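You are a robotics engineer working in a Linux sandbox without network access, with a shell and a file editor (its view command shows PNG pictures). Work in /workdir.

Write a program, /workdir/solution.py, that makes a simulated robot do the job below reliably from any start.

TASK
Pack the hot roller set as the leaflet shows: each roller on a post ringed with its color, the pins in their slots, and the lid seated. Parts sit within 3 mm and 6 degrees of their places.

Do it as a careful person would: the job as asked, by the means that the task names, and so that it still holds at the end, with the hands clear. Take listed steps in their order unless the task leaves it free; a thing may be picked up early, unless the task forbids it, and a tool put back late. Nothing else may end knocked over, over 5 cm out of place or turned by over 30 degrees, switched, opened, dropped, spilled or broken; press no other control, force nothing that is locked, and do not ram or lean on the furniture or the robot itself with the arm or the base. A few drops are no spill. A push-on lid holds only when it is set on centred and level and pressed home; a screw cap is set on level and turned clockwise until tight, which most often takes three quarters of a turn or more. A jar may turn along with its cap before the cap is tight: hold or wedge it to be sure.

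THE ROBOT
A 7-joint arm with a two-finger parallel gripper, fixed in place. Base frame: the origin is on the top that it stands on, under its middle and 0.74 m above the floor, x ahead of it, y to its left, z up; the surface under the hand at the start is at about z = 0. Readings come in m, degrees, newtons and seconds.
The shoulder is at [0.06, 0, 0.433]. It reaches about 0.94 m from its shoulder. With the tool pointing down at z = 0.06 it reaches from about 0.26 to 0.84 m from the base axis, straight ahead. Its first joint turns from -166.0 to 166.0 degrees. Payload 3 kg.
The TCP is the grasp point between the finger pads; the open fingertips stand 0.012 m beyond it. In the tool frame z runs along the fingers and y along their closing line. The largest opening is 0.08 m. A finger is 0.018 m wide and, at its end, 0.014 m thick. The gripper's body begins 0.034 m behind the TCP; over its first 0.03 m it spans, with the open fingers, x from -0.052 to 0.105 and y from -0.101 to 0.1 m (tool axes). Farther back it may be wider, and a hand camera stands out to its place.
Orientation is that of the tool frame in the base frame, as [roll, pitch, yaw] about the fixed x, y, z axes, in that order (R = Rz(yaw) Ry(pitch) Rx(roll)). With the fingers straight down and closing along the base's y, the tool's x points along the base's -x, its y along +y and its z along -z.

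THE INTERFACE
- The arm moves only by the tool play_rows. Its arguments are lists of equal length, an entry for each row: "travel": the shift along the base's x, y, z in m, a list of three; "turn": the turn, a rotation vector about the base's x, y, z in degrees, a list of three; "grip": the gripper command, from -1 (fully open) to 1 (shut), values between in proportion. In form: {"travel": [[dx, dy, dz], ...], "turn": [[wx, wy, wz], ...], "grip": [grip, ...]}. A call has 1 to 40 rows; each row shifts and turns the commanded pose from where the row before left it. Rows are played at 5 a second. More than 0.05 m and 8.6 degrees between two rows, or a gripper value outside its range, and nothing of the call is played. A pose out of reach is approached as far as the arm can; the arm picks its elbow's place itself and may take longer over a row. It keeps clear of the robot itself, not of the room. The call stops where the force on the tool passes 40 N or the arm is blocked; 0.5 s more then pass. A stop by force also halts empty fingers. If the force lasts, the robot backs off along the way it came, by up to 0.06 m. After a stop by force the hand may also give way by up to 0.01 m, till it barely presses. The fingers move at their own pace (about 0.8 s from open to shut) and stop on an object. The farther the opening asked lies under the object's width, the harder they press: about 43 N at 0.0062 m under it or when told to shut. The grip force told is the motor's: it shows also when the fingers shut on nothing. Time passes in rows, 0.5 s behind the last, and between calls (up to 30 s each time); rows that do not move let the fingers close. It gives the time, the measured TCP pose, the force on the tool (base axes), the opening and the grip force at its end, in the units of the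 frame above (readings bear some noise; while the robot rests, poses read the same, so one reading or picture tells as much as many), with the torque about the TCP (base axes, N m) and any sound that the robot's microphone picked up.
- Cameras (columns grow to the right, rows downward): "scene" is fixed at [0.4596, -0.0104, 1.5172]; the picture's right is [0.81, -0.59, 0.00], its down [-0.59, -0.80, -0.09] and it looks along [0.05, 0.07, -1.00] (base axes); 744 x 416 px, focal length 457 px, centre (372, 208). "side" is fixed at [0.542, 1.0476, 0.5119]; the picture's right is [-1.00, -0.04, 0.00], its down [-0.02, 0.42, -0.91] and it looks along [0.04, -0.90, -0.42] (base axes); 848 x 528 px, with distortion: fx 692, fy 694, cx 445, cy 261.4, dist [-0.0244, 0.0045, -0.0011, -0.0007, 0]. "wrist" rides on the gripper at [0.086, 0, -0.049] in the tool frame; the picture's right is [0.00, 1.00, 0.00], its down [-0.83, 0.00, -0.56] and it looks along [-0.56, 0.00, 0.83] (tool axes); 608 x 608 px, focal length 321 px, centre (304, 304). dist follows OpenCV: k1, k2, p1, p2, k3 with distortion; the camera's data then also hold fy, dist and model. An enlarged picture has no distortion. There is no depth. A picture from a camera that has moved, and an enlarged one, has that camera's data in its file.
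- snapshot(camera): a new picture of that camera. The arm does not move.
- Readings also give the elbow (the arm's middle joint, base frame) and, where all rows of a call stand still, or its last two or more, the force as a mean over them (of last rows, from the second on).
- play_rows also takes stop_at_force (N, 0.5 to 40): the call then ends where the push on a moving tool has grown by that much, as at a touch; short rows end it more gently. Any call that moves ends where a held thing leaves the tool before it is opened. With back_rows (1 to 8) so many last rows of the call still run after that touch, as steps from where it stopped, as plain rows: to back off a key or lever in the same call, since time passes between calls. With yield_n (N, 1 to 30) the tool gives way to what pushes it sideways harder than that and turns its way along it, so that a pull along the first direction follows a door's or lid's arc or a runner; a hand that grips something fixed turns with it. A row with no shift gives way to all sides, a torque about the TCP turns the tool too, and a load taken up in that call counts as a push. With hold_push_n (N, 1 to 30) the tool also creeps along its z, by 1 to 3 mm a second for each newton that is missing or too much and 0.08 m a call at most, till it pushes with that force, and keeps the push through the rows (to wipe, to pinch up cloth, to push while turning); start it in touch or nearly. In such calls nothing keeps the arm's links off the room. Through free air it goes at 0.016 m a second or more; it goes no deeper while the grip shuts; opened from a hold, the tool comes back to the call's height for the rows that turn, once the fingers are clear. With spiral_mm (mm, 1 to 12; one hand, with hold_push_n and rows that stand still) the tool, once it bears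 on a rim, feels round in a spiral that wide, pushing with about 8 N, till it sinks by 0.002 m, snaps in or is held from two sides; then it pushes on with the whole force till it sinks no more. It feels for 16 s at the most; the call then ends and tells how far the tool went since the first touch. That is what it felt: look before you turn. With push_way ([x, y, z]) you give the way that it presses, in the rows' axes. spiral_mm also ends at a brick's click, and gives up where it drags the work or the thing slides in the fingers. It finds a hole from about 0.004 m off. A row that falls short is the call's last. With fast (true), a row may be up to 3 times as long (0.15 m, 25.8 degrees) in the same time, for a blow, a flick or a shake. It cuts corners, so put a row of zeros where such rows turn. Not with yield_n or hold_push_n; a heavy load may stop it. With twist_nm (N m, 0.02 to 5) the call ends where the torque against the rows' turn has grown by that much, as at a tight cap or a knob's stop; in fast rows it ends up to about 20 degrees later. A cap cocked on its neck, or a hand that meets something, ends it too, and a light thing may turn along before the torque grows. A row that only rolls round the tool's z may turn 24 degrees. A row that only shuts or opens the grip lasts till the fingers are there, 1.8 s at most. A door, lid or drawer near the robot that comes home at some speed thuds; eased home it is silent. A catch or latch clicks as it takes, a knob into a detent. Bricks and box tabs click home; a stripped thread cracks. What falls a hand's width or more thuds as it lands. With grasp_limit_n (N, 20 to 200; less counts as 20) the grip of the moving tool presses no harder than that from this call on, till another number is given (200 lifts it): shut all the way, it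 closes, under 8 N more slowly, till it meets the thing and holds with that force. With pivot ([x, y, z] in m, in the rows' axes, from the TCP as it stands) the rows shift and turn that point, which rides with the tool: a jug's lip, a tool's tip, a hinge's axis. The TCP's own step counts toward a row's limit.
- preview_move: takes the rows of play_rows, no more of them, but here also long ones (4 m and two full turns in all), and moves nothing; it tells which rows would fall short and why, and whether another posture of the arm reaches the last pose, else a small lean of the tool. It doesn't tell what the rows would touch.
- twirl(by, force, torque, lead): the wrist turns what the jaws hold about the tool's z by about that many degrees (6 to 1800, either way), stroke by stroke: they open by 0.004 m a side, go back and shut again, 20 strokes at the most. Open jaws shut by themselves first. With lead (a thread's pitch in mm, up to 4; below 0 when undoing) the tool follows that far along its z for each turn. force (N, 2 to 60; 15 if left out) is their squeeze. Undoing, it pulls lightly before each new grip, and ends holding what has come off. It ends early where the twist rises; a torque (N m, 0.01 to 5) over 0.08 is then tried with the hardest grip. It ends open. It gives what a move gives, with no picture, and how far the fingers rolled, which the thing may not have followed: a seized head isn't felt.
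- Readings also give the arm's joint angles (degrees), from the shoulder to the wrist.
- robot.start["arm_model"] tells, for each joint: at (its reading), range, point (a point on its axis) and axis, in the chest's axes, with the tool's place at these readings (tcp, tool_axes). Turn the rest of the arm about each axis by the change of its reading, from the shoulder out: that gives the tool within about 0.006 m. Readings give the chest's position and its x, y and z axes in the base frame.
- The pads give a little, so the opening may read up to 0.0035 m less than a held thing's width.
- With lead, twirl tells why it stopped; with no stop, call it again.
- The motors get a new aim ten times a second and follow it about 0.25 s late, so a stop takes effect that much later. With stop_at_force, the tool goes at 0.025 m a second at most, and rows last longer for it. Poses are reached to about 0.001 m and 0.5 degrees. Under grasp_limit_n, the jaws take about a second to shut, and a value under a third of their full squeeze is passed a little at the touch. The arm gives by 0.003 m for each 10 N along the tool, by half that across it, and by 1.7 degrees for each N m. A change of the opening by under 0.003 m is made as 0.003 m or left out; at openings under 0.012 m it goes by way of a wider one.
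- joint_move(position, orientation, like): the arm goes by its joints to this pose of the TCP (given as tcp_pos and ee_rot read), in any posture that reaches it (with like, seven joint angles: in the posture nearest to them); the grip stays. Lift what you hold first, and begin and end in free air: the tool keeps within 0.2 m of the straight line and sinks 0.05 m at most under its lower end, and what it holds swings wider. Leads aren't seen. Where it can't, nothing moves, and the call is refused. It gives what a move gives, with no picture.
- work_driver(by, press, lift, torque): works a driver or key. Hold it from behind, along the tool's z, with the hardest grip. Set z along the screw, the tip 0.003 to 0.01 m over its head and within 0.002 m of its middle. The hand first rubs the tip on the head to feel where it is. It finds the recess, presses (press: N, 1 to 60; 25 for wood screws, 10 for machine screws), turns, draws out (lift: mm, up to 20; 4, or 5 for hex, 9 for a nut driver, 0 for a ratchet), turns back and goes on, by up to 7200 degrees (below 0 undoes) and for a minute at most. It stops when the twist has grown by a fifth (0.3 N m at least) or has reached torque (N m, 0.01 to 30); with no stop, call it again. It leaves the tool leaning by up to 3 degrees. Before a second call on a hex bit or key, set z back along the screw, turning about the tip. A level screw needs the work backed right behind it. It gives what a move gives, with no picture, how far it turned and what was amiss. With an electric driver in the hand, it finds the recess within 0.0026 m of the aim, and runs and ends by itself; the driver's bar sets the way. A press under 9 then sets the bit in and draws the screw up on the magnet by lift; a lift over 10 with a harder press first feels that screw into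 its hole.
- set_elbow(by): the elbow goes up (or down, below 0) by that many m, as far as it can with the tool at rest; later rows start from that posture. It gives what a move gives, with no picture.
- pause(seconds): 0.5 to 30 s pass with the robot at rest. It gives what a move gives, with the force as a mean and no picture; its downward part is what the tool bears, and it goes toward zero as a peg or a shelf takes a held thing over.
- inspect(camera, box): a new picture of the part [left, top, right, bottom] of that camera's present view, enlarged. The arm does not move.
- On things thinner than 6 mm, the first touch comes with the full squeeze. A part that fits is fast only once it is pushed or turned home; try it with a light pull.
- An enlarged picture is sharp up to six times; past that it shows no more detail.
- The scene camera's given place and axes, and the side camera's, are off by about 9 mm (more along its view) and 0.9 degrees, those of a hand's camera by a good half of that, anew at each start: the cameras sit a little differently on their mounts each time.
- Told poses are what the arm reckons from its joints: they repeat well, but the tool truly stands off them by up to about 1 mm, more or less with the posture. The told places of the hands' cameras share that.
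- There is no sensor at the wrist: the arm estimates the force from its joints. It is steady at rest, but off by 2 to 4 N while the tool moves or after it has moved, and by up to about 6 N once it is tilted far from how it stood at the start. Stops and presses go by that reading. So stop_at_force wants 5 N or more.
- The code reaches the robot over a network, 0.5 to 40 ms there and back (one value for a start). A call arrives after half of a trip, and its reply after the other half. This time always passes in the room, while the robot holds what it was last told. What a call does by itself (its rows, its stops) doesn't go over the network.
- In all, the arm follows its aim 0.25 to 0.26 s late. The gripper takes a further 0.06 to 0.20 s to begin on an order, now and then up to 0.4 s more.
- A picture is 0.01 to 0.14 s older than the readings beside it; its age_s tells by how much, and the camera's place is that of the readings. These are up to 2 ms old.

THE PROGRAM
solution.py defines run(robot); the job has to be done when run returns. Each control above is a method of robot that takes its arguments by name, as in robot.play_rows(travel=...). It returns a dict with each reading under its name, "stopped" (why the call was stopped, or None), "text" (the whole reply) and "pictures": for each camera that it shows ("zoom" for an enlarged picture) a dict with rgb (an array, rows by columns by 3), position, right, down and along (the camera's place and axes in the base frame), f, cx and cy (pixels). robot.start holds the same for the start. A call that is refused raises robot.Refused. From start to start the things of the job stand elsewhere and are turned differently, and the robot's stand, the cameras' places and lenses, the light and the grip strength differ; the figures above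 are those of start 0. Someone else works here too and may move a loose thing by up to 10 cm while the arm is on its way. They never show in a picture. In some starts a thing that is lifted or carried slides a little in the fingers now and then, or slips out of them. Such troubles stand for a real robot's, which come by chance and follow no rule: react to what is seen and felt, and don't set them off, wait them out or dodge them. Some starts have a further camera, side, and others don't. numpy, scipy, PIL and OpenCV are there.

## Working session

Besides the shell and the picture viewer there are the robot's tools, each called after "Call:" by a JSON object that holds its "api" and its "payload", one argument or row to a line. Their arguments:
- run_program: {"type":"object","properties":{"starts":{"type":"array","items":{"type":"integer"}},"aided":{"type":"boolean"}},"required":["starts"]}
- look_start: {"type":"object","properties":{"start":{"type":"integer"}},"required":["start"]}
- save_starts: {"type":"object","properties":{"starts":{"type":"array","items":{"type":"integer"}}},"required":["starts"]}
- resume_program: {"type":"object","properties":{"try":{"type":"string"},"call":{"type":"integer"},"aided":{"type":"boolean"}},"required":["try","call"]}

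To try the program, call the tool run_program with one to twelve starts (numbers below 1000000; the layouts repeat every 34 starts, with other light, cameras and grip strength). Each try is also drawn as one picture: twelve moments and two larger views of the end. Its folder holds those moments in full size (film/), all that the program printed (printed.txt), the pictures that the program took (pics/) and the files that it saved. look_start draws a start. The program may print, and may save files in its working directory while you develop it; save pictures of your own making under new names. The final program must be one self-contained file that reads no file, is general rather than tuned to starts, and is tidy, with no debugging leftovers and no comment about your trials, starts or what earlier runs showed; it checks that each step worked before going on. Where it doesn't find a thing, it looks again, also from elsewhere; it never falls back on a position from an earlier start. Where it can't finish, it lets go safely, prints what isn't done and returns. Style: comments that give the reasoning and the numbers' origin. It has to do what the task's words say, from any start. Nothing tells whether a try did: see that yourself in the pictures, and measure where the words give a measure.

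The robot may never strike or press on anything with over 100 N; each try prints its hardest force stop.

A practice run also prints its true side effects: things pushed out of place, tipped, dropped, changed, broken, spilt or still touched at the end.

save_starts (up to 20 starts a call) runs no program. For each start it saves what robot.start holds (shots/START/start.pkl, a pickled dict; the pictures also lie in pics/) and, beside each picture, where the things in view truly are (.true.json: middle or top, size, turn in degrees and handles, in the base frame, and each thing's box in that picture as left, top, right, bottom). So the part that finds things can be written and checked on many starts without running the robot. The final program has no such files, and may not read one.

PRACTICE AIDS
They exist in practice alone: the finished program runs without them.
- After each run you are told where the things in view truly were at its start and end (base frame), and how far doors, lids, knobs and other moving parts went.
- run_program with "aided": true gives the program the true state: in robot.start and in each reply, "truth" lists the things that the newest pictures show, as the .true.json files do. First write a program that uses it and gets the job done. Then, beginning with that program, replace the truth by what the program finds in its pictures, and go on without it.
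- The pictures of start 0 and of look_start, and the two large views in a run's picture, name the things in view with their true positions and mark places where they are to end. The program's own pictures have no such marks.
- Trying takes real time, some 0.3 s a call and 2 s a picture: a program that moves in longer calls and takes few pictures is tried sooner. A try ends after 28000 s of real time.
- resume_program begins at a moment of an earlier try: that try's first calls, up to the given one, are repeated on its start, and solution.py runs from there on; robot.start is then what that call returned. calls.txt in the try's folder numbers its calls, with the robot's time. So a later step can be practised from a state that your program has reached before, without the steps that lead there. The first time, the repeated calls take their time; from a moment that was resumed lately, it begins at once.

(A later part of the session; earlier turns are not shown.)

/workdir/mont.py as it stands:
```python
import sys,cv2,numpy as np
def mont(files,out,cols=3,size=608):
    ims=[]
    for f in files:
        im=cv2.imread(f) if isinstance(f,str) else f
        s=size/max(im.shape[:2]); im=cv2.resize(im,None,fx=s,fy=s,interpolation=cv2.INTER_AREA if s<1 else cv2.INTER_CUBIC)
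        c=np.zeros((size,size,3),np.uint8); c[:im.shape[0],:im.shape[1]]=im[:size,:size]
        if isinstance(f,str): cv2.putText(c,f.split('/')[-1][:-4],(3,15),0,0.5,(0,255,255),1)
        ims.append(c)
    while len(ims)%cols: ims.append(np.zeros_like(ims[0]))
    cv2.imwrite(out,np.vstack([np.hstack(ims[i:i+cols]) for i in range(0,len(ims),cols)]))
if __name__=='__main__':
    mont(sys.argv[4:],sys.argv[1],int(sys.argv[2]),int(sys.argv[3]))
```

```bash
cd /workdir && cat src/c_world.py src/d_motion.py
```

```text
# ---------------------------------------------------------------------------------------------
# What is known about the table

@dataclass(eq=False)
class Part:
    kind: str
    frame: np.ndarray
    distance: float = 0.0                    # from the camera, when it was measured
    seen_in: View = None


def solid(kind):
    """Points all over a part, for keeping clear of it."""
    if kind == 'lid':
        return np.vstack([box_surface(LID, 0.012), box_surface(LID_HANDLE, 0.006)])
    if kind == 'pin':
        return np.vstack([box_surface(PIN_HEAD, 0.006), lattice([-0.01, 0.01], [0], [0, 0.02])])
    return np.vstack([circle(ROLLER_RADIUS[kind] * share, ROLLER_HEIGHT * level)
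                      for share, level in ((1, 1), (0.5, 1), (1, 0.75), (1, 0.5), (1, 0))])


HEATER_SOLID = np.vstack(
    [box_surface(box, 0.015) for box in (HEATER_BASE, DECK, PIN_BLOCK)]
    + [circle(POST_TIP_RADIUS[kind] + 0.003, z, 8) + (x, y, 0)
       for kind, (x, y, _) in SEATS if kind in ROLLER_RADIUS for z in (0.07, POST_TOP)])
LEAFLET_SOLID = leaflet_points(np.linspace(-0.5, 0.5, 36) * LEAFLET_WIDTH,
                               np.linspace(0, LEAFLET_HEIGHT, 24))
# The plate and the arm's foot, a column of about 0.09 m radius.
ROBOT_SOLID = np.vstack([box_surface(PLATE, 0.012)]
                        + [circle(0.09, z, 40) + (SHOULDER[0], 0, 0) for z in np.arange(0.1, 0.5, 0.015)])


class World:
    def __init__(self):
        self.heater = self.leaflet = self.rack = None
        self.loose = []                      # parts that are still to be packed
        self.filled = set()                  # indices into SEATS
        self.hints = []                      # (kind, point): paint that was seen but not made out

    def seat(self, index):
        return self.heater @ pose(SEATS[index][1])

    def open_seats(self, kind):
        return [i for i, (k, _) in enumerate(SEATS) if k == kind and i not in self.filled]

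    def parts(self, kind):
        return [part for part in self.loose if part.kind == kind]

    def obstacles(self, but=None):
        things = [(self.heater, HEATER_SOLID), (self.leaflet, LEAFLET_SOLID),
                  (self.rack, box_surface(RACK, 0.01))]
        things += [(self.seat(index), solid(SEATS[index][0])) for index in self.filled]
        things += [(part.frame, solid(part.kind)) for part in self.loose if part is not but]
        return np.vstack([ROBOT_SOLID] + [apply(frame, points) for frame, points in things
                                          if frame is not None])

    def with_rack_moved(self, shift):
        moved = copy.copy(self)
        moved.rack = pose(shift) @ self.rack
        moved.loose = [Part('pin', pose(shift) @ part.frame) if part.kind == 'pin' else part
                       for part in self.loose]
        return moved

    def could_be_part(self, view, point):
        """Paint counts within reach, but not on the heater and not in the leaflet's drawings."""
        if polar(point)[0] > 0.95 or view.sample(view.clear, point[None])[0] < 0.99:
            return False
        if (np.abs(local(self.heater, point)[:2]) < np.array(HEATER_BASE)[:2, 1]).all():
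            return False
        eye, spot = local(self.leaflet, [view.frame()[:3, 3], point])
        before, behind = (p[0] - p[2] * LEAFLET_LEAN for p in (eye, spot))
        if before * behind > 0:
            return True
        crossing = eye + (spot - eye) * before / (before - behind)
        return abs(crossing[1]) > LEAFLET_WIDTH / 2 or crossing[2] > LEAFLET_HEIGHT

    def update(self, view):
        """Notes the parts that a picture shows, and forgets those whose place it shows empty."""
        for kind in ROLLER_RADIUS:
            for dot in find_dots(view, kind, ROLLER_HEIGHT):
                if self.could_be_part(view, dot):
                    self.note(view, kind, pose((dot[0], dot[1], 0)))
        for kind, stance in (('pin', pose((0, 0, PIN_IN_RACK))), ('lid', pose())):
            for mask, middle in blobs(view, kind) if self.open_seats(kind) else []:
                point = view.on_plane(middle, apply(stance, body(kind))[:, 2].mean())
                if not self.could_be_part(view, point):
                    continue
                frame = match_blob(view, mask, middle, kind, stance)
                if frame is not None:
                    self.note(view, kind, frame)
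        for part in list(self.loose):
            points = apply(part.frame, body(part.kind))
            shown = view.sample(view.clear, points).min() > 0.99
            if shown and view.paint(part.kind)[view.hull_mask(points) > 0].mean() < 0.1:
                self.loose.remove(part)
        pins = self.parts('pin')
        if len(pins) == 5:                   # a full rack is centred under its pins
            spots = np.array([pin.frame[:2, 3] for pin in pins])
            row = np.linalg.svd(spots - spots.mean(0))[2][0]
            self.rack = pose(np.append(spots.mean(0), 0), np.degrees(np.arctan2(-row[0], row[1])))

    def note(self, view, kind, frame):
        distance = np.linalg.norm(view.frame()[:3, 3] - frame[:3, 3])
        # Two things can't stand nearer together than this; for pins it is half the rack's pitch.
        same = {'pin': 0.015, 'lid': 0.14}.get(kind, 0.025)
        for part in self.parts(kind):
            if apart(part.frame, frame) < same:
                self.loose.remove(part)
                if distance > max(0.3, part.distance) and apart(part.frame, frame) < 0.015:
                    frame, distance = part.frame, part.distance     # the closer look was better
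        self.loose.append(Part(kind, frame, distance, view))


# ---------------------------------------------------------------------------------------------
# Where the hand can go

HOVER = 0.06             # above a grip: the camera sees the part there, clear of the fingertips
CRUISE = 0.12            # nothing loose is higher than 0.111, so hand and load travel above this
INNER = 0.33             # at this radius the hand can turn freely beside the arm's foot
WRIST_TURN = (-105, 195)                     # hand's yaw less its bearing: joint 7, with a margin


def wrist_turn(hand):
    """The hand's yaw less its bearing, counted without a jump inside the range of joint 7."""
    return (angles(hand)[0] - polar(hand[:3, 3])[1] + 135) % 360 - 135


def arm_line(hand):
    """Joint 7, joint 6 and the elbow, with the elbow up; None if the pose is out of reach."""
    up = hand[:3, 2]
    top = hand[:3, 3] + WRIST_HEIGHT * up
    across = (SHOULDER - top) - (SHOULDER - top) @ up * up
    across /= np.linalg.norm(across) + 1e-9
    wrist = top + WRIST_OFFSET * across
    span = np.linalg.norm(wrist - SHOULDER)
    turn = (np.degrees(np.arctan2(across @ hand[:3, 1], -across @ hand[:3, 0])) + 135) % 360 - 135
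    # Joint 4 folds the arm to a span of 0.2 at the least.
    if not (0.215 < span < UPPER_ARM + FOREARM - 0.0015 and WRIST_TURN[0] <= turn <= WRIST_TURN[1]):
        return None
    line = (wrist - SHOULDER) / span
    along = (UPPER_ARM ** 2 - FOREARM ** 2 + span ** 2) / (2 * span)
    rise = np.array([0, 0, 1]) - line[2] * line
    rise *= np.sqrt(UPPER_ARM ** 2 - along ** 2) / np.linalg.norm(rise)
    return top, wrist, SHOULDER + along * line + rise


class Bulk:
    """The room that the hand takes up at some opening, and its load if it has one."""

    def __init__(self, gap, kind=None, held=None):
        self.groups = [(np.eye(4), np.array(finger_boxes(gap) + list(HAND_BODY), float))]
        if held is not None:
            points = solid(kind)
            self.groups.append((held, np.stack([points.min(0), points.max(0)], 1)[None]))

    def lowest(self, hand):
        return min((apply(hand @ frame, boxes.mean(2))[:, 2]
                    - np.ptp(boxes, axis=2) / 2 @ np.abs((hand @ frame)[2, :3])).min()
                   for frame, boxes in self.groups)

    def lifted(self, hand, floor):
        """The pose straight above at which nothing hangs lower than floor."""
        return raised(hand, max(0, floor - self.lowest(hand)))

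    def distance(self, hand, points):
        """From the nearest of these points, up to 0.03."""
        room = 0.03
        for frame, boxes in self.groups:
            near = local(hand @ frame, points)
            near = near[((near > boxes[..., 0].min(0) - room) & (near < boxes[..., 1].max(0) + room)).all(1)]
            room = min(room, box_distance(boxes, near).min(initial=room))
        return room

    def clearance(self, hand, obstacles):
        """The least room round hand, load and forearm, up to 0.03; -1 if out of reach."""
        line = arm_line(hand)
        if line is None:
            return -1.0
        lowest = self.lowest(hand)
        room = min(lowest, self.distance(hand, obstacles[obstacles[:, 2] > lowest - 0.03]))
        # Only the leaflet stands high enough for the arm's links, which are 0.065 in radius.
        links = np.vstack([np.linspace(line[0], line[1], 3), np.linspace(line[1], line[2], 10)])
        links = links[links[:, 2] < LEAFLET_HEIGHT + 0.1]
        high = obstacles[obstacles[:, 2] > 0.14]
        high = high[polar(high.T)[0] > 0.2]
        return min(room, cdist(links, high).min(initial=1) - 0.065)


def leg(start, goal):
    """Poses from start to goal, one row apart, on a straight line that bends round the arm's foot.

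    A straight line between two places on the table can't meet a wall, as an arc could.
    """
    def coordinates(hand):
        return np.array([*polar(hand[:3, 3]), hand[2, 3], wrist_turn(hand), *angles(hand)[1:]])

    first, last = coordinates(start), coordinates(goal)
    share = np.linspace(0, 1, 200)
    radius, bearing, z, turn, tilt, roll = (first + np.outer(share, last - first)).T
    sweep = np.radians(np.clip(abs(last[1] - first[1]), 0.01, 170))
    chord = first[0] * last[0] * np.sin(sweep) / (first[0] * np.sin(share * sweep)
                                                  + last[0] * np.sin((1 - share) * sweep))
    radius = np.maximum(chord, np.interp(share, (0, 1), np.minimum((first[0], last[0]), INNER)))
    places = cartesian(radius, bearing, z).T
    turns = np.c_[bearing + turn, tilt, roll]
    # A row may be 0.05 m and 8.6 degrees long; these steps stay well under that.
    effort = np.maximum(np.linalg.norm(np.diff(places, axis=0), axis=1) / 0.035,
                        np.abs(np.diff(turns, axis=0)).sum(1) / 7.5) + 1e-9
    effort = np.append(0, np.cumsum(effort))
    stations = np.linspace(0, effort[-1], int(effort[-1]) + 2)[1:]
    rows = np.stack([np.interp(stations, effort, column) for column in np.c_[places, turns].T], 1)
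    return [pose(row[:3], *row[3:]) for row in rows]


def routes(start, goal, bulk, obstacles):
    """Ways from start to goal with room for the hand and its load, the lowest first.

    Each rises straight up, crosses over at some height and radius, and comes straight down.
    """
    def crossing(hand, height, outer):
        via = bulk.lifted(hand, height)
        radius, bearing = polar(via[:3, 3])
        via[:3, 3] = cartesian(np.clip(radius, INNER * (outer < 1), outer), bearing, via[2, 3])
        return via

    def through(*stops):
        return [hand for a, b in zip(stops, stops[1:]) if not np.allclose(a, b, atol=1e-5)
                for hand in leg(a, b)]

    if apart(start, goal) < 0.02 and np.abs(start[:3, :3] - goal[:3, :3]).max() < 0.2:
        yield leg(start, goal)
    for floor in (CRUISE, 0):                # beside the arm's foot there may be no room to rise
        first, last = bulk.lifted(start, floor), bulk.lifted(goal, floor)
        ends = min(bulk.clearance(hand, obstacles) for hand in (first, last))
        needed = np.clip(ends - 0.003, -0.002, 0.012)
        for rise, outer in itertools.product((0.015, 0.06, 0.11, 0.17), (1, 0.65, 0.5, INNER)):
            middle = through(first, crossing(start, CRUISE + rise, outer),
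                             crossing(goal, CRUISE + rise, outer), last)
            if all(bulk.clearance(hand, obstacles) >= needed for hand in middle):
                yield through(start, first) + middle + through(last, goal) + [goal]


class Setback(Exception):
    """A step went wrong in a way that another look and another try may mend."""


class Arm:
    """The robot's controls, in poses of the hand."""

    SQUEEZE = 30         # N: firm for parts of a few grams, and shuts the jaws gently

    def __init__(self, robot):
        self.robot, self.reading = robot, robot.start
        self.grip = 1 - 2 * min(self.gap / MAX_GAP, 1)

    @property
    def hand(self):
        frame = pose(self.reading['tcp_pos'], *self.reading['ee_rot'][::-1])
        frame[:3, :3] = frame[:3, :3] @ TOOL_TO_HAND
        return frame

    @property
    def gap(self):
        return self.reading['finger_gap']

    def rows(self, path):
        steps = list(zip([self.hand] + path, path))
        return {'travel': [(b[:3, 3] - a[:3, 3]).tolist() for a, b in steps],
                'turn': [Rotation.from_matrix(b[:3, :3] @ a[:3, :3].T).as_rotvec(degrees=True).tolist()
                         for a, b in steps],
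                'grip': [self.grip] * len(steps)}

    def can_follow(self, path):
        outline = path[::-1][::len(path) // 39 + 1][::-1]
        return 'would fall short' not in self.robot.preview_move(**self.rows(outline))

    def follow(self, path, **options):
        """Plays a path, and a row at rest so that the readings settle; gives why it stopped."""
        rows = self.rows(path + path[-1:])
        for first in range(0, len(path) + 1, 40):
            piece = {name: values[first:first + 40] for name, values in rows.items()}
            self.reading = self.robot.play_rows(**piece, **options)
            if self.reading['stopped']:
                return self.reading['stopped']
        return None

    def move(self, goal, **options):
        return self.follow(leg(self.hand, goal), **options)

    def set_gap(self, gap):
        self.grip = 1 - 2 * min(gap / MAX_GAP, 1)
        self.reading = self.robot.play_rows(travel=[[0, 0, 0]], turn=[[0, 0, 0]], grip=[self.grip],
                                            grasp_limit_n=self.SQUEEZE)

    def raise_elbow(self):
        """The elbow sags sideways on long swings; the reach is reckoned with it up."""
        line = arm_line(self.hand)
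        if line is not None and line[2][2] - self.reading['elbow'][2] > 0.012:
            self.reading = self.robot.set_elbow(by=float(line[2][2] - self.reading['elbow'][2]))


# ---------------------------------------------------------------------------------------------
# Choosing grips

@dataclass(eq=False)
class Grasp:
    grip: np.ndarray     # the hand's pose in the part's frame
    width: float
    cost: float          # weighed against millimetres of clearance

    @property
    def approach_gap(self):
        return min(self.width + 0.008, MAX_GAP)

    @property
    def release_gap(self):                   # under 0.012 the jaws would open wider first
        return max(self.width + 0.006, 0.0125)


def grasps(kind):
    """Ways to hold a part. The hand tilts about the closing line only, so the pads stay flat."""
    found = []
    for tilt in (0, 10, -10, 20, -20, 30, -30, 40, -40, 50):
        if kind == 'lid':
            # The fingertips stay 2 mm over the lid's top, across the handle or end to end. A grip
            # off the middle wins a few millimetres of reach.
            lean = np.radians(tilt)
            z = LID[2][1] + 0.002 + 0.012 * np.cos(lean) + 0.009 * abs(np.sin(lean))
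            holds = [(0.005 * np.sin(lean) + shift, z, yaw, width, cost) for shift, yaw, width, cost in (
                (0, 0, 0.016, 0), (0.015, 0, 0.016, 5), (-0.015, 0, 0.016, 5),
                (0, 90, 0.06, 3), (0.004 * np.sign(tilt), 90, 0.06, 6))]
        elif kind == 'pin':
            holds = [(0, PIN_HEIGHT - depth, 0, 0.006, cost) for depth, cost in ((0.004, 0), (-0.001, 2))]
        else:
            holds = [(0, ROLLER_HEIGHT - depth, 0, 2 * ROLLER_RADIUS[kind], cost)
                     for depth, cost in ((0.012, 0), (0.004, 2))]
        found += [Grasp(pose(yaw=yaw) @ pose((x, 0, z), 0, tilt), width, cost + abs(tilt) / 5)
                  for x, z, yaw, width, cost in holds]
    if kind == 'lid':                        # the lid is wide enough to meet a leaning hand
        top = box_surface(LID, 0.01)
        found = [grasp for grasp in found if Bulk(grasp.width).distance(grasp.grip, top) > 0.0015]
    return found


def symmetries(kind, step=15):
    return [pose(yaw=yaw) for yaw in range(0, 360, step if kind in ROLLER_RADIUS else 180)]


def nearest_hand(frame, kind, grip, like):
    """Of the hand poses that hold a part at frame with this grip, the one turned most like another."""
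    return max((frame @ turn @ grip for turn in symmetries(kind, 1)),
               key=lambda hand: np.trace(hand[:3, :3].T @ like[:3, :3]))


def hand_options(frame, kind, grasp, gap, obstacles, drops=(0,)):
    """(merit, hand pose, drop) for each way to hold a part at frame that leaves room, best first.

    drop is how far above that pose the part has to be let go for the hand to keep clear.
    """
    bulk = Bulk(gap)
    obstacles = obstacles[np.linalg.norm(obstacles[:, :2] - frame[:2, 3], axis=1) < 0.4]
    # A part on the heater has to be brought in over its neighbours.
    rise = CRUISE - frame[2, 3] if frame[2, 3] > 0.02 else HOVER
    options = []
    for turn in symmetries(kind):
        hand = frame @ turn @ grasp.grip
        above = bulk.clearance(raised(hand, rise), obstacles)
        for drop in drops if above > 0.001 else ():
            room = min(above, bulk.clearance(raised(hand, drop), obstacles))
            if room > 0.001:
                merit = 1000 * min(room, 0.008) - 300 * drop - abs(wrist_turn(hand) - 20) / 100
                options.append((merit, hand, drop))
            if room > min(0.006, above - 1e-6):
                break
    return sorted(options, key=lambda option: -option[0])
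```

```bash
cd /workdir && cat src/e_job.py; cat dbg.py; cat rep.py; cat ld.py
```

```text
# ---------------------------------------------------------------------------------------------
# The job

class GiveUp(Exception):
    """The job can't be taken any further."""


@dataclass
class Plan:
    part: Part
    seat: int                                # None: the part is only set down for a new grip
    grasp: Grasp
    pick: np.ndarray                         # poses of the hand
    place: np.ndarray
    drop: float
    merit: float


# How far a part is into its seat when it is home. Half of that is enough to guide it, so a
# roller or a pin may be let go early where the hand has no room.
ENGAGEMENT = dict.fromkeys(ROLLER_RADIUS, POST_TOP - DECK[2][1])
ENGAGEMENT.update(pin=PIN_BLOCK[2][1] - 0.049, lid=DECK[2][1] - DECK[2][0])
TOUCH = 10               # N: well over the force reading's drift of 2 to 4 N


class Job:
    def __init__(self, robot):
        self.robot, self.arm, self.camera, self.world = robot, Arm(robot), Camera(), World()
        self.kind = self.held = None         # what is in the fingers, and its pose in the hand
        self.sweep_views = []
        self.may_shift_rack = True
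        self.verdicts = {}                   # the robot's answers on poses of the hand

    # -- moving and looking

    @property
    def bulk(self):
        return Bulk(self.arm.gap, self.kind, self.held)

    def route(self, goal):
        ways = routes(self.arm.hand, goal, self.bulk, self.world.obstacles())
        return next((path for path in itertools.islice(ways, 6) if self.arm.can_follow(path)), None)

    def travel(self, goal):
        path = self.route(goal)
        if path is None:
            raise Setback('no free way for the arm')
        stopped = self.arm.follow(path)
        if stopped or np.linalg.norm(self.arm.hand[:3, 3] - goal[:3, 3]) > 0.005:
            raise Setback(f'the arm did not arrive ({stopped})')
        self.arm.raise_elbow()

    def picture(self):
        load = None if self.held is None else apply(self.held, body(self.kind))
        picture = self.robot.snapshot(camera='wrist')['pictures']['wrist']
        return View(self.camera, picture, self.arm.hand, self.arm.gap, load)

    def look(self):
        view = self.picture()
        self.world.update(view)
        return view

    def go_over(self, point, height, turn=None):
        """Takes the camera above a point, with the wrist turned as near to turn as there is room."""
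        turn = wrist_turn(self.arm.hand) if turn is None else turn
        radius, bearing = polar(point)
        bulk, obstacles = self.bulk, self.world.obstacles()
        for rise, inward, option in itertools.product(
                (0, 0.06, 0.12), (0, 0.08, 0.16), sorted(range(-90, 181, 30), key=lambda t: abs(t - turn))):
            # The camera looks down just behind the TCP, so the TCP goes a little past the point.
            hand = pose(cartesian(max(radius - inward, 0.27), bearing, height + rise), bearing + option)
            hand = hand @ pose((0.025, 0, 0))
            if bulk.clearance(hand, obstacles) > 0.02 and self.route(hand) is not None:
                return self.travel(hand)
        raise Setback('no place to look from')

    def sweep(self, radius=0.31, offset=0):
        """Pictures all round, from above the leaflet's top; neighbours overlap behind the fingers."""
        self.arm.set_gap(MAX_GAP)
        self.arm.move(raised(self.arm.hand, max(0, 0.38 - self.arm.hand[2, 3])) if self.world.leaflet is None else self.arm.hand)
        bearings = np.arange(-90 - offset, 91 + offset, 30)
        views = []
        for bearing in bearings[::-1] if polar(self.arm.hand[:3, 3])[1] > 0 else bearings:
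            self.travel(pose(cartesian(radius, bearing, 0.38), bearing, 8))
            views.append(self.picture())
        return views

    # -- getting to know the table

    def survey(self):
        world = self.world
        for radius, offset in ((0.31, 0), (0.36, 15), (0.42, 0)):
            self.sweep_views = views = self.sweep(radius, offset)
            self.camera.balance(views)
            for view in views:
                view.develop()
            world.heater, world.leaflet = find_heater(views, world.filled), find_leaflet(views)
            if world.heater is not None and world.leaflet is not None and self.calibrate():
                break
        else:
            raise GiveUp('the heater or the leaflet was not found')
        for view in views:
            view.develop()
        world.leaflet = find_leaflet(views)
        for view in views:
            world.update(view)

    def calibrate(self):
        """A mount that is off makes the heater seem to move as the hand turns round it."""
        world, views = self.world, []
        for turn, along, height in ((-90, 0.05, 0.24), (0, -0.05, 0.2), (90, 0.05, 0.2), (180, -0.05, 0.24)):
            self.go_over(apply(world.heater, (along, 0, 0)), height, turn)
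            views.append(self.picture())
        self.camera.mount = np.zeros(6)
        world.heater, share = fit(views, heater_shape(world.filled), world.heater, ON_TABLE,
                                  reaches=(14, 10, 7, 5, 3, 2, 2), calibrate=True)
        log('calibrate', self, share)
        return share > 0.75

    def check_heater(self, view):
        """Measures the heater anew; False if it is not where it was."""
        frame, share = fit([view], heater_shape(self.world.filled), self.world.heater, ON_TABLE,
                           reaches=(6, 3, 2))
        log('heater', self, share, frame)
        if share > 0.55:
            self.world.heater = frame
        return share > 0.55

    def find_heater_again(self):
        for turn in (0, 90, -90):
            self.go_over(self.world.heater[:3, 3], 0.36, turn)
            view = self.picture()
            frame = find_heater([view], self.world.filled)
            if frame is not None:
                self.world.heater = frame
                if self.check_heater(view):
                    return
        raise Setback('the heater is not where it was')

    def seek(self, kind, near=None):
        """Looks for a part: round the place where it was, then all over the table."""
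        for turn in (0, 120) if near is not None else ():
            self.go_over(near, 0.28, turn)
            self.look()
            if self.world.parts(kind):
                return
        for radius, offset in ((0.36, 15), (0.31, 0)):
            for view in self.sweep(radius, offset):
                self.world.update(view)
            if self.world.parts(kind):
                return
        raise GiveUp(f'no {kind} part was found')

    # -- planning

    def picks(self, part, choices, world=None):
        obstacles = (world or self.world).obstacles(but=part)
        return [hand_options(part.frame, part.kind, grasp, grasp.approach_gap, obstacles)
                for grasp in choices]

    def places(self, kind, frame, choices, early):
        obstacles = self.world.obstacles()
        drops = np.linspace(0, ENGAGEMENT[kind] / 2, 4) if early and kind != 'lid' else (0,)
        # A pin next door may be brushed as the fingers open: it is loose in its slot.
        return [hand_options(frame, kind, grasp, grasp.width if kind == 'pin' else grasp.release_gap,
                             obstacles, drops) for grasp in choices]

    @staticmethod
    def combine(part, seat, choices, picks, places):
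        """Plans that take a part up and put it down with one and the same grip."""
        return [Plan(part, seat, grasp, pick, place, drop, a + b - grasp.cost)
                for grasp, ups, downs in zip(choices, picks, places)
                for a, pick, _ in ups[:3] for b, place, drop in downs[:3]]

    def first_in_reach(self, plans):
        """The best plan that the robot's own preview passes, or None."""
        def reaches(hand):
            key = hand.round(4).tobytes()
            if key not in self.verdicts:
                high = raised(hand, HOVER)
                outside = high.copy()
                outside[:3, 3] = cartesian(0.45, polar(hand[:3, 3])[1], 0.25)
                self.verdicts[key] = self.arm.can_follow(
                    leg(self.arm.hand, outside) + leg(outside, high) + leg(high, hand))
            return self.verdicts[key]

        return next((plan for plan in sorted(plans, key=lambda plan: -plan.merit)[:60]
                     if reaches(plan.pick) and reaches(raised(plan.place, plan.drop))), None)

    def free_spots(self, part):
        """Bare places at an easy radius where a part can be set down, the nearest first."""
        table = table_likeness(self.sweep_views)
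        obstacles = self.world.obstacles(but=part)
        obstacles = obstacles[obstacles[:, 2] < 0.15]
        size = np.abs(solid(part.kind)[:, :2]).max()
        spots = [pose(cartesian(radius, bearing, 0), angles(part.frame)[0] * (part.kind == 'lid'))
                 for radius in np.arange(0.32, 0.66, 0.04) for bearing in range(-90, 91, 6)]
        for spot in sorted(spots, key=lambda spot: apart(spot, part.frame)):
            if np.linalg.norm(obstacles[:, :2] - spot[:2, 3], axis=1).min() < size + 0.035:
                continue
            ring = apply(spot, circle(size + 0.03, 0))
            seen = np.max([view.sample(image * view.clear, ring)
                           for view, image in zip(self.sweep_views, table)], axis=0)
            if seen.mean() > 0.9 and apart(spot, part.frame) > 0.05:
                yield spot

    def plan_regrip(self, part):
        """A plan to set a part down where the hand can take it again upright, or None."""
        choices = grasps(part.kind)
        picks = self.picks(part, choices)
        for spot in itertools.islice(self.free_spots(part), 0, 15, 3) if any(picks) else ():
            plan = self.first_in_reach(self.combine(part, None, choices, picks,
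                                                    self.places(part.kind, spot, choices, False)))
            if plan:
                return plan
        return None

    def plan_rack_shift(self):
        """A plan to draw the rack, by one of its pins, to where all of them have more room.

        0.04 keeps it well within the 5 cm that a thing may end from its place.
        """
        world, choices = self.world, grasps('pin')

        def least_room(state):
            return min(max((options[0][0] - grasp.cost for grasp, options in
                            zip(choices, self.picks(pin, choices, state)) if options), default=-99)
                       for pin in state.parts('pin'))

        others = copy.copy(world)
        others.rack, others.loose = None, [part for part in world.loose if part.kind != 'pin']
        others = others.obstacles()
        states = [world.with_rack_moved(shift) for shift in circle(0.04, 0, 16)]
        states = [state for state in states if box_distance(RACK, local(state.rack, others)).min() > 0.008]
        best = max(states, key=least_room, default=world)
        if least_room(best) < least_room(world) + 2:
            return None
        shift = pose(best.rack[:3, 3] - world.rack[:3, 3])
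        # The nearer the pin is to the rack's middle, the less the rack tends to turn.
        plans = [Plan(pin, None, grasp, pick, shift @ pick, 0, merit - grasp.cost - 50 * apart(pin.frame, world.rack))
                 for pin in world.parts('pin') for grasp, options in zip(choices, self.picks(pin, choices))
                 for merit, pick, _ in options
                 if Bulk(grasp.approach_gap).clearance(shift @ pick, others) > 0.002]
        return self.first_in_reach(plans)

    def choose(self, kind):
        """The next move with a part of this kind.

        Room only shrinks as the heater fills, so the part or seat with the least room goes first.
        """
        world, choices = self.world, grasps(kind)
        picks = {part: self.picks(part, choices) for part in world.parts(kind)}
        places = {seat: self.places(kind, world.seat(seat), choices, True)
                  for seat in world.open_seats(kind)}
        plans = [plan for part in picks for seat in places
                 for plan in self.combine(part, seat, choices, picks[part], places[seat])]
        groups = [(part, [plan for plan in plans if plan.part is part]) for part in picks]
        groups += [(None, [plan for plan in plans if plan.seat == seat]) for seat in places]
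        for part, group in sorted(groups, key=lambda entry: max(
                (plan.merit for plan in entry[1]), default=-np.inf)):
            plan = self.first_in_reach(group)
            if part is not None and kind != 'pin':
                plan = plan or self.plan_regrip(part)
            elif part is not None and (plan is None or plan.merit < 2) and self.may_shift_rack:
                plan = self.plan_rack_shift() or plan
            if plan is not None:
                log('plan', self, plan.merit, plan, plan.part)
                return plan
        raise Setback(f'no grip leaves room for a {kind} part')

    # -- one part

    def approach(self, kind):
        """Brings the open hand over a part that the last picture shows; gives the plan for it."""
        world = self.world
        for _ in range(5):
            plan = self.choose(kind)
            part = plan.part
            self.arm.set_gap(plan.grasp.approach_gap)
            self.travel(raised(plan.pick, HOVER))
            view = self.look()
            seen = [other for other in world.parts(kind) if other.seen_in is view]
            now = min(seen, key=lambda other: apart(other.frame, part.frame), default=None)
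            log('approach', self, part, now)
            if now is not None:
                pick = nearest_hand(now.frame, kind, plan.grasp.grip, plan.pick)
                room = self.bulk.clearance(pick, world.obstacles(but=now))
                if apart(pick, plan.pick) < 0.01 and abs(wrist_turn(pick) - wrist_turn(plan.pick)) < 8 and room > 0:
                    plan.pick = pick
                    return now, plan
            if part in world.loose:
                world.loose.remove(part)
            if now is None or apart(now.frame, part.frame) > 0.11:
                self.go_over(part.frame[:3, 3], 0.28)
                self.look()
            if not world.parts(kind):
                break
        raise Setback(f'the {kind} part is not where it was')

    def grip(self, part, plan):
        arm = self.arm
        arm.move(raised(plan.pick, HOVER - 0.01))
        if arm.move(plan.pick, stop_at_force=TOUCH):
            raise Setback('the fingers met something on the way down')
        arm.set_gap(0)
        log('grip', self, part)
        if abs(arm.gap - plan.grasp.width) > 0.004:
            arm.set_gap(max(arm.gap + 0.006, plan.grasp.approach_gap))
            raise Setback('the grip missed')

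    def lift(self, part, plan):
        self.world.loose.remove(part)
        self.kind, self.held = part.kind, np.linalg.inv(plan.grasp.grip)
        self.arm.move(raised(plan.pick, HOVER))
        self.check_hold(plan.grasp)

    def check_hold(self, grasp):
        if abs(self.arm.gap - grasp.width) > 0.004:
            self.held = None
            raise Setback(f'the {self.kind} part slipped out of the fingers')

    def aim(self, plan):
        """Measures the heater and the held part from above the seat; gives the hand's goal."""
        world, arm, kind = self.world, self.arm, self.kind
        goal = plan.place
        for _ in range(4):
            self.travel(self.bulk.lifted(goal, CRUISE if plan.seat is not None else HOVER))
            self.check_hold(plan.grasp)
            view = self.picture()
            frame, share = fit([view], part_shape(kind), arm.hand @ self.held, IN_FINGERS, held=True)
            log('held', self, share, frame)
            if plan.seat is None:
                world.update(view)
                return nearest_hand(plan.place @ np.linalg.inv(plan.grasp.grip), kind, np.linalg.inv(self.held), goal)
            if not self.check_heater(view):
                self.find_heater_again()
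            goal = nearest_hand(world.seat(plan.seat), kind, np.linalg.inv(self.held), goal)
            if apart(goal, arm.hand) < 0.01:
                return goal
        raise Setback('the seat could not be measured')

    def shift_rack(self, plan):
        arm = self.arm
        self.may_shift_rack = False
        shift = plan.place[:3, 3] - plan.pick[:3, 3]
        arm.move(pose(shift) @ arm.hand, stop_at_force=TOUCH)
        arm.set_gap(plan.grasp.release_gap)
        arm.move(raised(arm.hand, HOVER))
        self.world = self.world.with_rack_moved(shift)
        self.go_over(self.world.rack[:3, 3], 0.2)
        self.look()

    def put(self, plan):
        arm, kind = self.arm, self.kind
        for shift in (0, 0, 0.0025, -0.0025, 0.005, -0.005):
            goal = self.aim(plan)
            goal = pose(shift * apply(pose(yaw=angles(goal)[0]), (1, 0, 0))) @ goal
            arm.move(raised(goal, arm.hand[2, 3] - goal[2, 3] - 0.005))
            stopped = arm.move(raised(goal, plan.drop - 0.001), stop_at_force=TOUCH)
            short = arm.hand[2, 3] - goal[2, 3] - plan.drop
            log('put', self, short, stopped)
            self.check_hold(plan.grasp)
            if short < ENGAGEMENT[kind] / 3:
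                break
            arm.move(raised(arm.hand, 0.02))
        else:
            raise Setback(f'the {kind} part would not go into its place')
        arm.set_gap(plan.grasp.release_gap)
        self.held = None
        arm.move(raised(goal, HOVER + 0.01))
        view = self.look()
        if plan.seat is not None:
            self.world.filled.add(plan.seat)
            if not self.is_seated(view, plan.seat):
                log('unseated', self)

    def is_seated(self, view, seat):
        self.check_heater(view)
        kind, frame = SEATS[seat][0], self.world.seat(seat)
        if kind in ROLLER_RADIUS:
            dots = find_dots(view, kind, frame[2, 3] + ROLLER_HEIGHT)
            off = min((np.linalg.norm(dot[:2] - frame[:2, 3]) for dot in dots), default=1)
            share = 1
        else:
            found, share = fit([view], part_shape(kind), frame, ON_TABLE)
            off = apart(found, frame)
        log('seated', self, off, share)
        return off < 0.003 and share > 0.5

    def recover(self):
        if self.held is not None and self.arm.gap < 0.002:
            self.held = None
        if self.held is not None:
            raise GiveUp('holding')
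        self.arm.move(raised(self.arm.hand, max(0, CRUISE - self.arm.hand[2, 3])))

    def pack(self):
        self.survey()
        setbacks = 0
        for kind in dict.fromkeys(kind for kind, _ in SEATS):
            while self.world.open_seats(kind):
                try:
                    if not self.world.parts(kind):
                        self.seek(kind)
                    part, plan = self.approach(kind)
                    self.grip(part, plan)
                    if kind == 'pin' and plan.seat is None:
                        self.shift_rack(plan)
                    else:
                        self.lift(part, plan)
                        self.put(plan)
                except Setback as trouble:
                    print(f'Trying again: {trouble}.')
                    log('setback', self)
                    setbacks += 1
                    if setbacks > 4:
                        raise GiveUp(str(trouble))
                    self.recover()
        self.go_over(self.world.heater[:3, 3], 0.3)
        self.picture()


def log(*a): pass


def run(robot):
    job = Job(robot)
    try:
        job.pack()
    except (GiveUp, Setback, robot.Refused) as trouble:
        print(f'Stopped: {trouble}.')


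# ---- dev only
import time as _time
_T = {'truth': [], 'n': 0, 'pic': 0}
def _near(kind, p):
    c = [t for t in _T['truth'] if kind in t['name']]
    return min(c, key=lambda t: np.linalg.norm(np.array(t['centre']) - p), default=None)
def _err(kind, frame):
    c = apply(frame, (0, 0, {'lid': .0505, 'heater': .046}.get(kind, .031))); t = _near(kind, c)
    if t is None: return ''
    e = (c - t['centre']) * 1000
    y = '' if kind in ROLLER_RADIUS else ' yaw%.1f' % ((angles(frame)[0] - t['yaw'] + 90) % 180 - 90)
    return 'ERR(%.1f %.1f %.1f%s tilt %s)' % (*e, y, t['tilt'])
def log(what, job, *a):
    s = ''
    if what == 'calibrate': s = 'share %.2f mount %s %s %s white %s' % (a[0], np.round(job.camera.mount[:3] * 1000, 1), np.round(np.degrees(job.camera.mount[3:]), 2), _err('heater', job.world.heater), np.round(job.camera.white, 2))
    elif what == 'heater': s = 'share %.2f moved %.1f %s' % (a[0], 1000 * apart(a[1], job.world.heater), _err('heater', a[1]))
    elif what == 'plan':
        m, p, part = a
        s = '%s merit %.1f grip z%.3f %s w%.3f pick r%.2f t%.0f place r%.2f t%.0f drop %.3f seat %s' % (part.kind, m, p.grasp.grip[2, 3], np.round(angles(p.grasp.grip)[:2]), p.grasp.width, polar(p.pick[:3, 3])[0], wrist_turn(p.pick), polar(p.place[:3, 3])[0], wrist_turn(p.place), p.drop, p.seat)
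    elif what == 'approach': s = 'NONE' if a[1] is None else 'moved %.1f %s' % (1000 * apart(a[0].frame, a[1].frame), _err(a[1].kind, a[1].frame))
    elif what == 'grip': s = 'gap %.4f force %s' % (job.arm.gap, job.arm.reading['grip_force'])
    elif what == 'held':
        d = np.linalg.inv(job.arm.hand) @ a[1]; e = d @ np.linalg.inv(job.held)
        s = 'share %.2f slide %s rot %s %s' % (a[0], np.round(e[:3, 3] * 1000, 1), np.round(angles(e), 1), _err(job.kind, a[1]))
    elif what == 'put': s = 'short %.1f %s F %s' % (a[0] * 1000, 'STOP' if a[1] else '', job.arm.reading['wrist_force'])
    elif what == 'seated': s = 'off %.1f share %.2f' % (a[0] * 1000, a[1])
    else: s = ' '.join(str(x) for x in a)
    _OUT.write('[%d p%d t%.0f] %s %s\n' % (_T['n'], _T['pic'], job.arm.reading['time_s'], what, s)); _OUT.flush()
class _Spy:
    def __init__(s, r): s._r = r
    def __getattr__(s, k):
        f = getattr(s._r, k)
        if k in ('start', 'Refused'): return f
        def g(**kw):
            _T['n'] += 1
            o = f(**kw)
            if k == 'snapshot': _T['pic'] += 1; _T['truth'] = o.get('truth') or []
            if isinstance(_T['truth'], dict): _T['truth'] = _T['truth'].get('things', [])
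            if k == 'preview_move':
                if 'would fall short' in o: _OUT.write('   preview: %s\n' % str(o['would fall short'])[:150])
            elif (o.get('stopped') and 'as was asked' not in o['stopped']) or 'sound' in o['text']:
                _OUT.write('   [%d] %s stopped=%s %s\n' % (_T['n'], k, str(o.get('stopped'))[:70], [l for l in o['text'].split('\n') if 'sound' in l]))
            return o
        return g
_CTX = []
_picture = Job.picture
def _pic(self):
    v = _picture(self); w = self.world
    _CTX.append(dict(hand=v.hand, gap=v.gap, mount=self.camera.mount.copy(), white=self.camera.white, held=self.held, kind=self.kind, heater=w.heater, leaflet=w.leaflet, rack=w.rack, filled=set(w.filled), loose=[(p.kind, p.frame) for p in w.loose], truth=_T['truth'], call=_T['n'], load=v.load))
    if self.held is not None:
        t = _near(self.kind, apply(v.hand @ self.held, (0, 0, .031)))
        if t:
            e = local(v.hand, t['centre']) - apply(self.held, (0, 0, .0505 if self.kind == 'lid' else .031))
            _OUT.write('   true in hand %s tilt %s gap %.4f\n' % (np.round(e * 1000, 1), t['tilt'], v.gap))
    return v
Job.picture = _pic
_run = run
def print(*a):
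    _OUT.write('PRINT ' + ' '.join(str(x) for x in a) + '\n'); _OUT.flush()
    import builtins; builtins.print(*[str(x)[:90] for x in a])
def run(robot):
    global _OUT
    _OUT = open('log.txt', 'w'); t0 = _time.process_time()
    try: _run(_Spy(robot))
    except Exception:
        import traceback; _OUT.write(traceback.format_exc()); raise
    finally: _OUT.write('cpu %.0f\n' % (_time.process_time() - t0)); _OUT.close(); import pickle; pickle.dump(_CTX, open('ctx.pkl', 'wb'))
import sys,glob,re
import numpy as np
for d in sorted(glob.glob(f'runs/{sys.argv[1]}_start{sys.argv[2] if sys.argv[2:] else "*"}'),key=lambda d:int(d.split('start')[1])):
    print('==',d); L=open(d+'/log.txt').read().split('\n'); prev=None; plan=''; npre=0
    for l in L:
        show=False; num=lambda pat:[float(x) for x in re.search(pat,l).group(1).split()]
        if ' plan ' in l: plan=l
        elif 'preview:' in l: npre+=1
        elif 'true in hand' in l:
            e=num(r'\[(.*?)\]'); show=max(abs(e[0]),abs(e[1]))>2.6 or abs(e[2])>2 or num(r'tilt (\S+)')[0]>2
        elif ' calibrate ' in l: show=num(r'share (\S+)')[0]<.85
        elif ' heater ' in l: show=num(r'share (\S+)')[0]<.6 or num(r'moved (\S+)')[0]>3
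        elif ' approach ' in l: show='NONE' in l or num(r'moved (\S+)')[0]>9
        elif ' grip ' in l: show=False
        elif ' held ' in l: show='-v' in sys.argv
        elif ' put ' in l: show=num(r'short (\S+)')[0]>3
        elif ' seated ' in l: show=num(r'off (\S+)')[0]>2.9 or num(r'share (\S+)')[0]<.55
        elif 'setback' in l or l.startswith('cpu'): pass
        else: show=bool(l.strip())
        if show:
            if plan: print('  ',re.sub(r'merit |grip |\[\d+ p\d+ t\d+\] plan ','',plan)[:100]); plan=''
            print(l[:150])
    print('   previews failed',npre,L[-2])
import glob,pickle,numpy as np,cv2
from geo import load
import solution as S
from mont import mont
class Run:
    def __init__(s,d):
        s.d=d if d.startswith('runs') else 'runs/'+d; s.fs=sorted(glob.glob(s.d+'/pics/*_wrist.png'),key=lambda f:int(f.split('/')[-1].split('_')[0]))[1:]; s.ctx=pickle.load(open(s.d+'/ctx.pkl','rb'))
    def view(s,p,last=False):
        c=s.ctx[p-1]; cam=S.Camera(); k=s.ctx[-1] if last else c; cam.mount=k['mount']; cam.white=k['white']
        return S.View(cam,load(s.fs[p-1]),c['hand'],c['gap'],c['load']),c
    def world(s,p):
        c=s.ctx[p-1]; w=S.World(); w.heater=c['heater']; w.leaflet=c['leaflet']; w.rack=c['rack']; w.filled=set(c['filled']); w.loose=[S.Part(k,f) for k,f in c['loose']]; return w
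def draw(v,pts=None,box=None,scale=2,col=(0,255,0),im=None):
    box=box or (0,0,608,608)
    if im is None: im=cv2.resize(v.raw[box[1]:box[3],box[0]:box[2],::-1],None,fx=scale,fy=scale,interpolation=cv2.INTER_CUBIC)
    if pts is not None:
        for p in (pts if pts.shape[1]==2 else v.project(pts)):
            if abs(p).max()<5000: cv2.circle(im,(int((p[0]+.5-box[0])*scale*8),int((p[1]+.5-box[1])*scale*8)),8,col,-1,cv2.LINE_AA,3)
    return im
```

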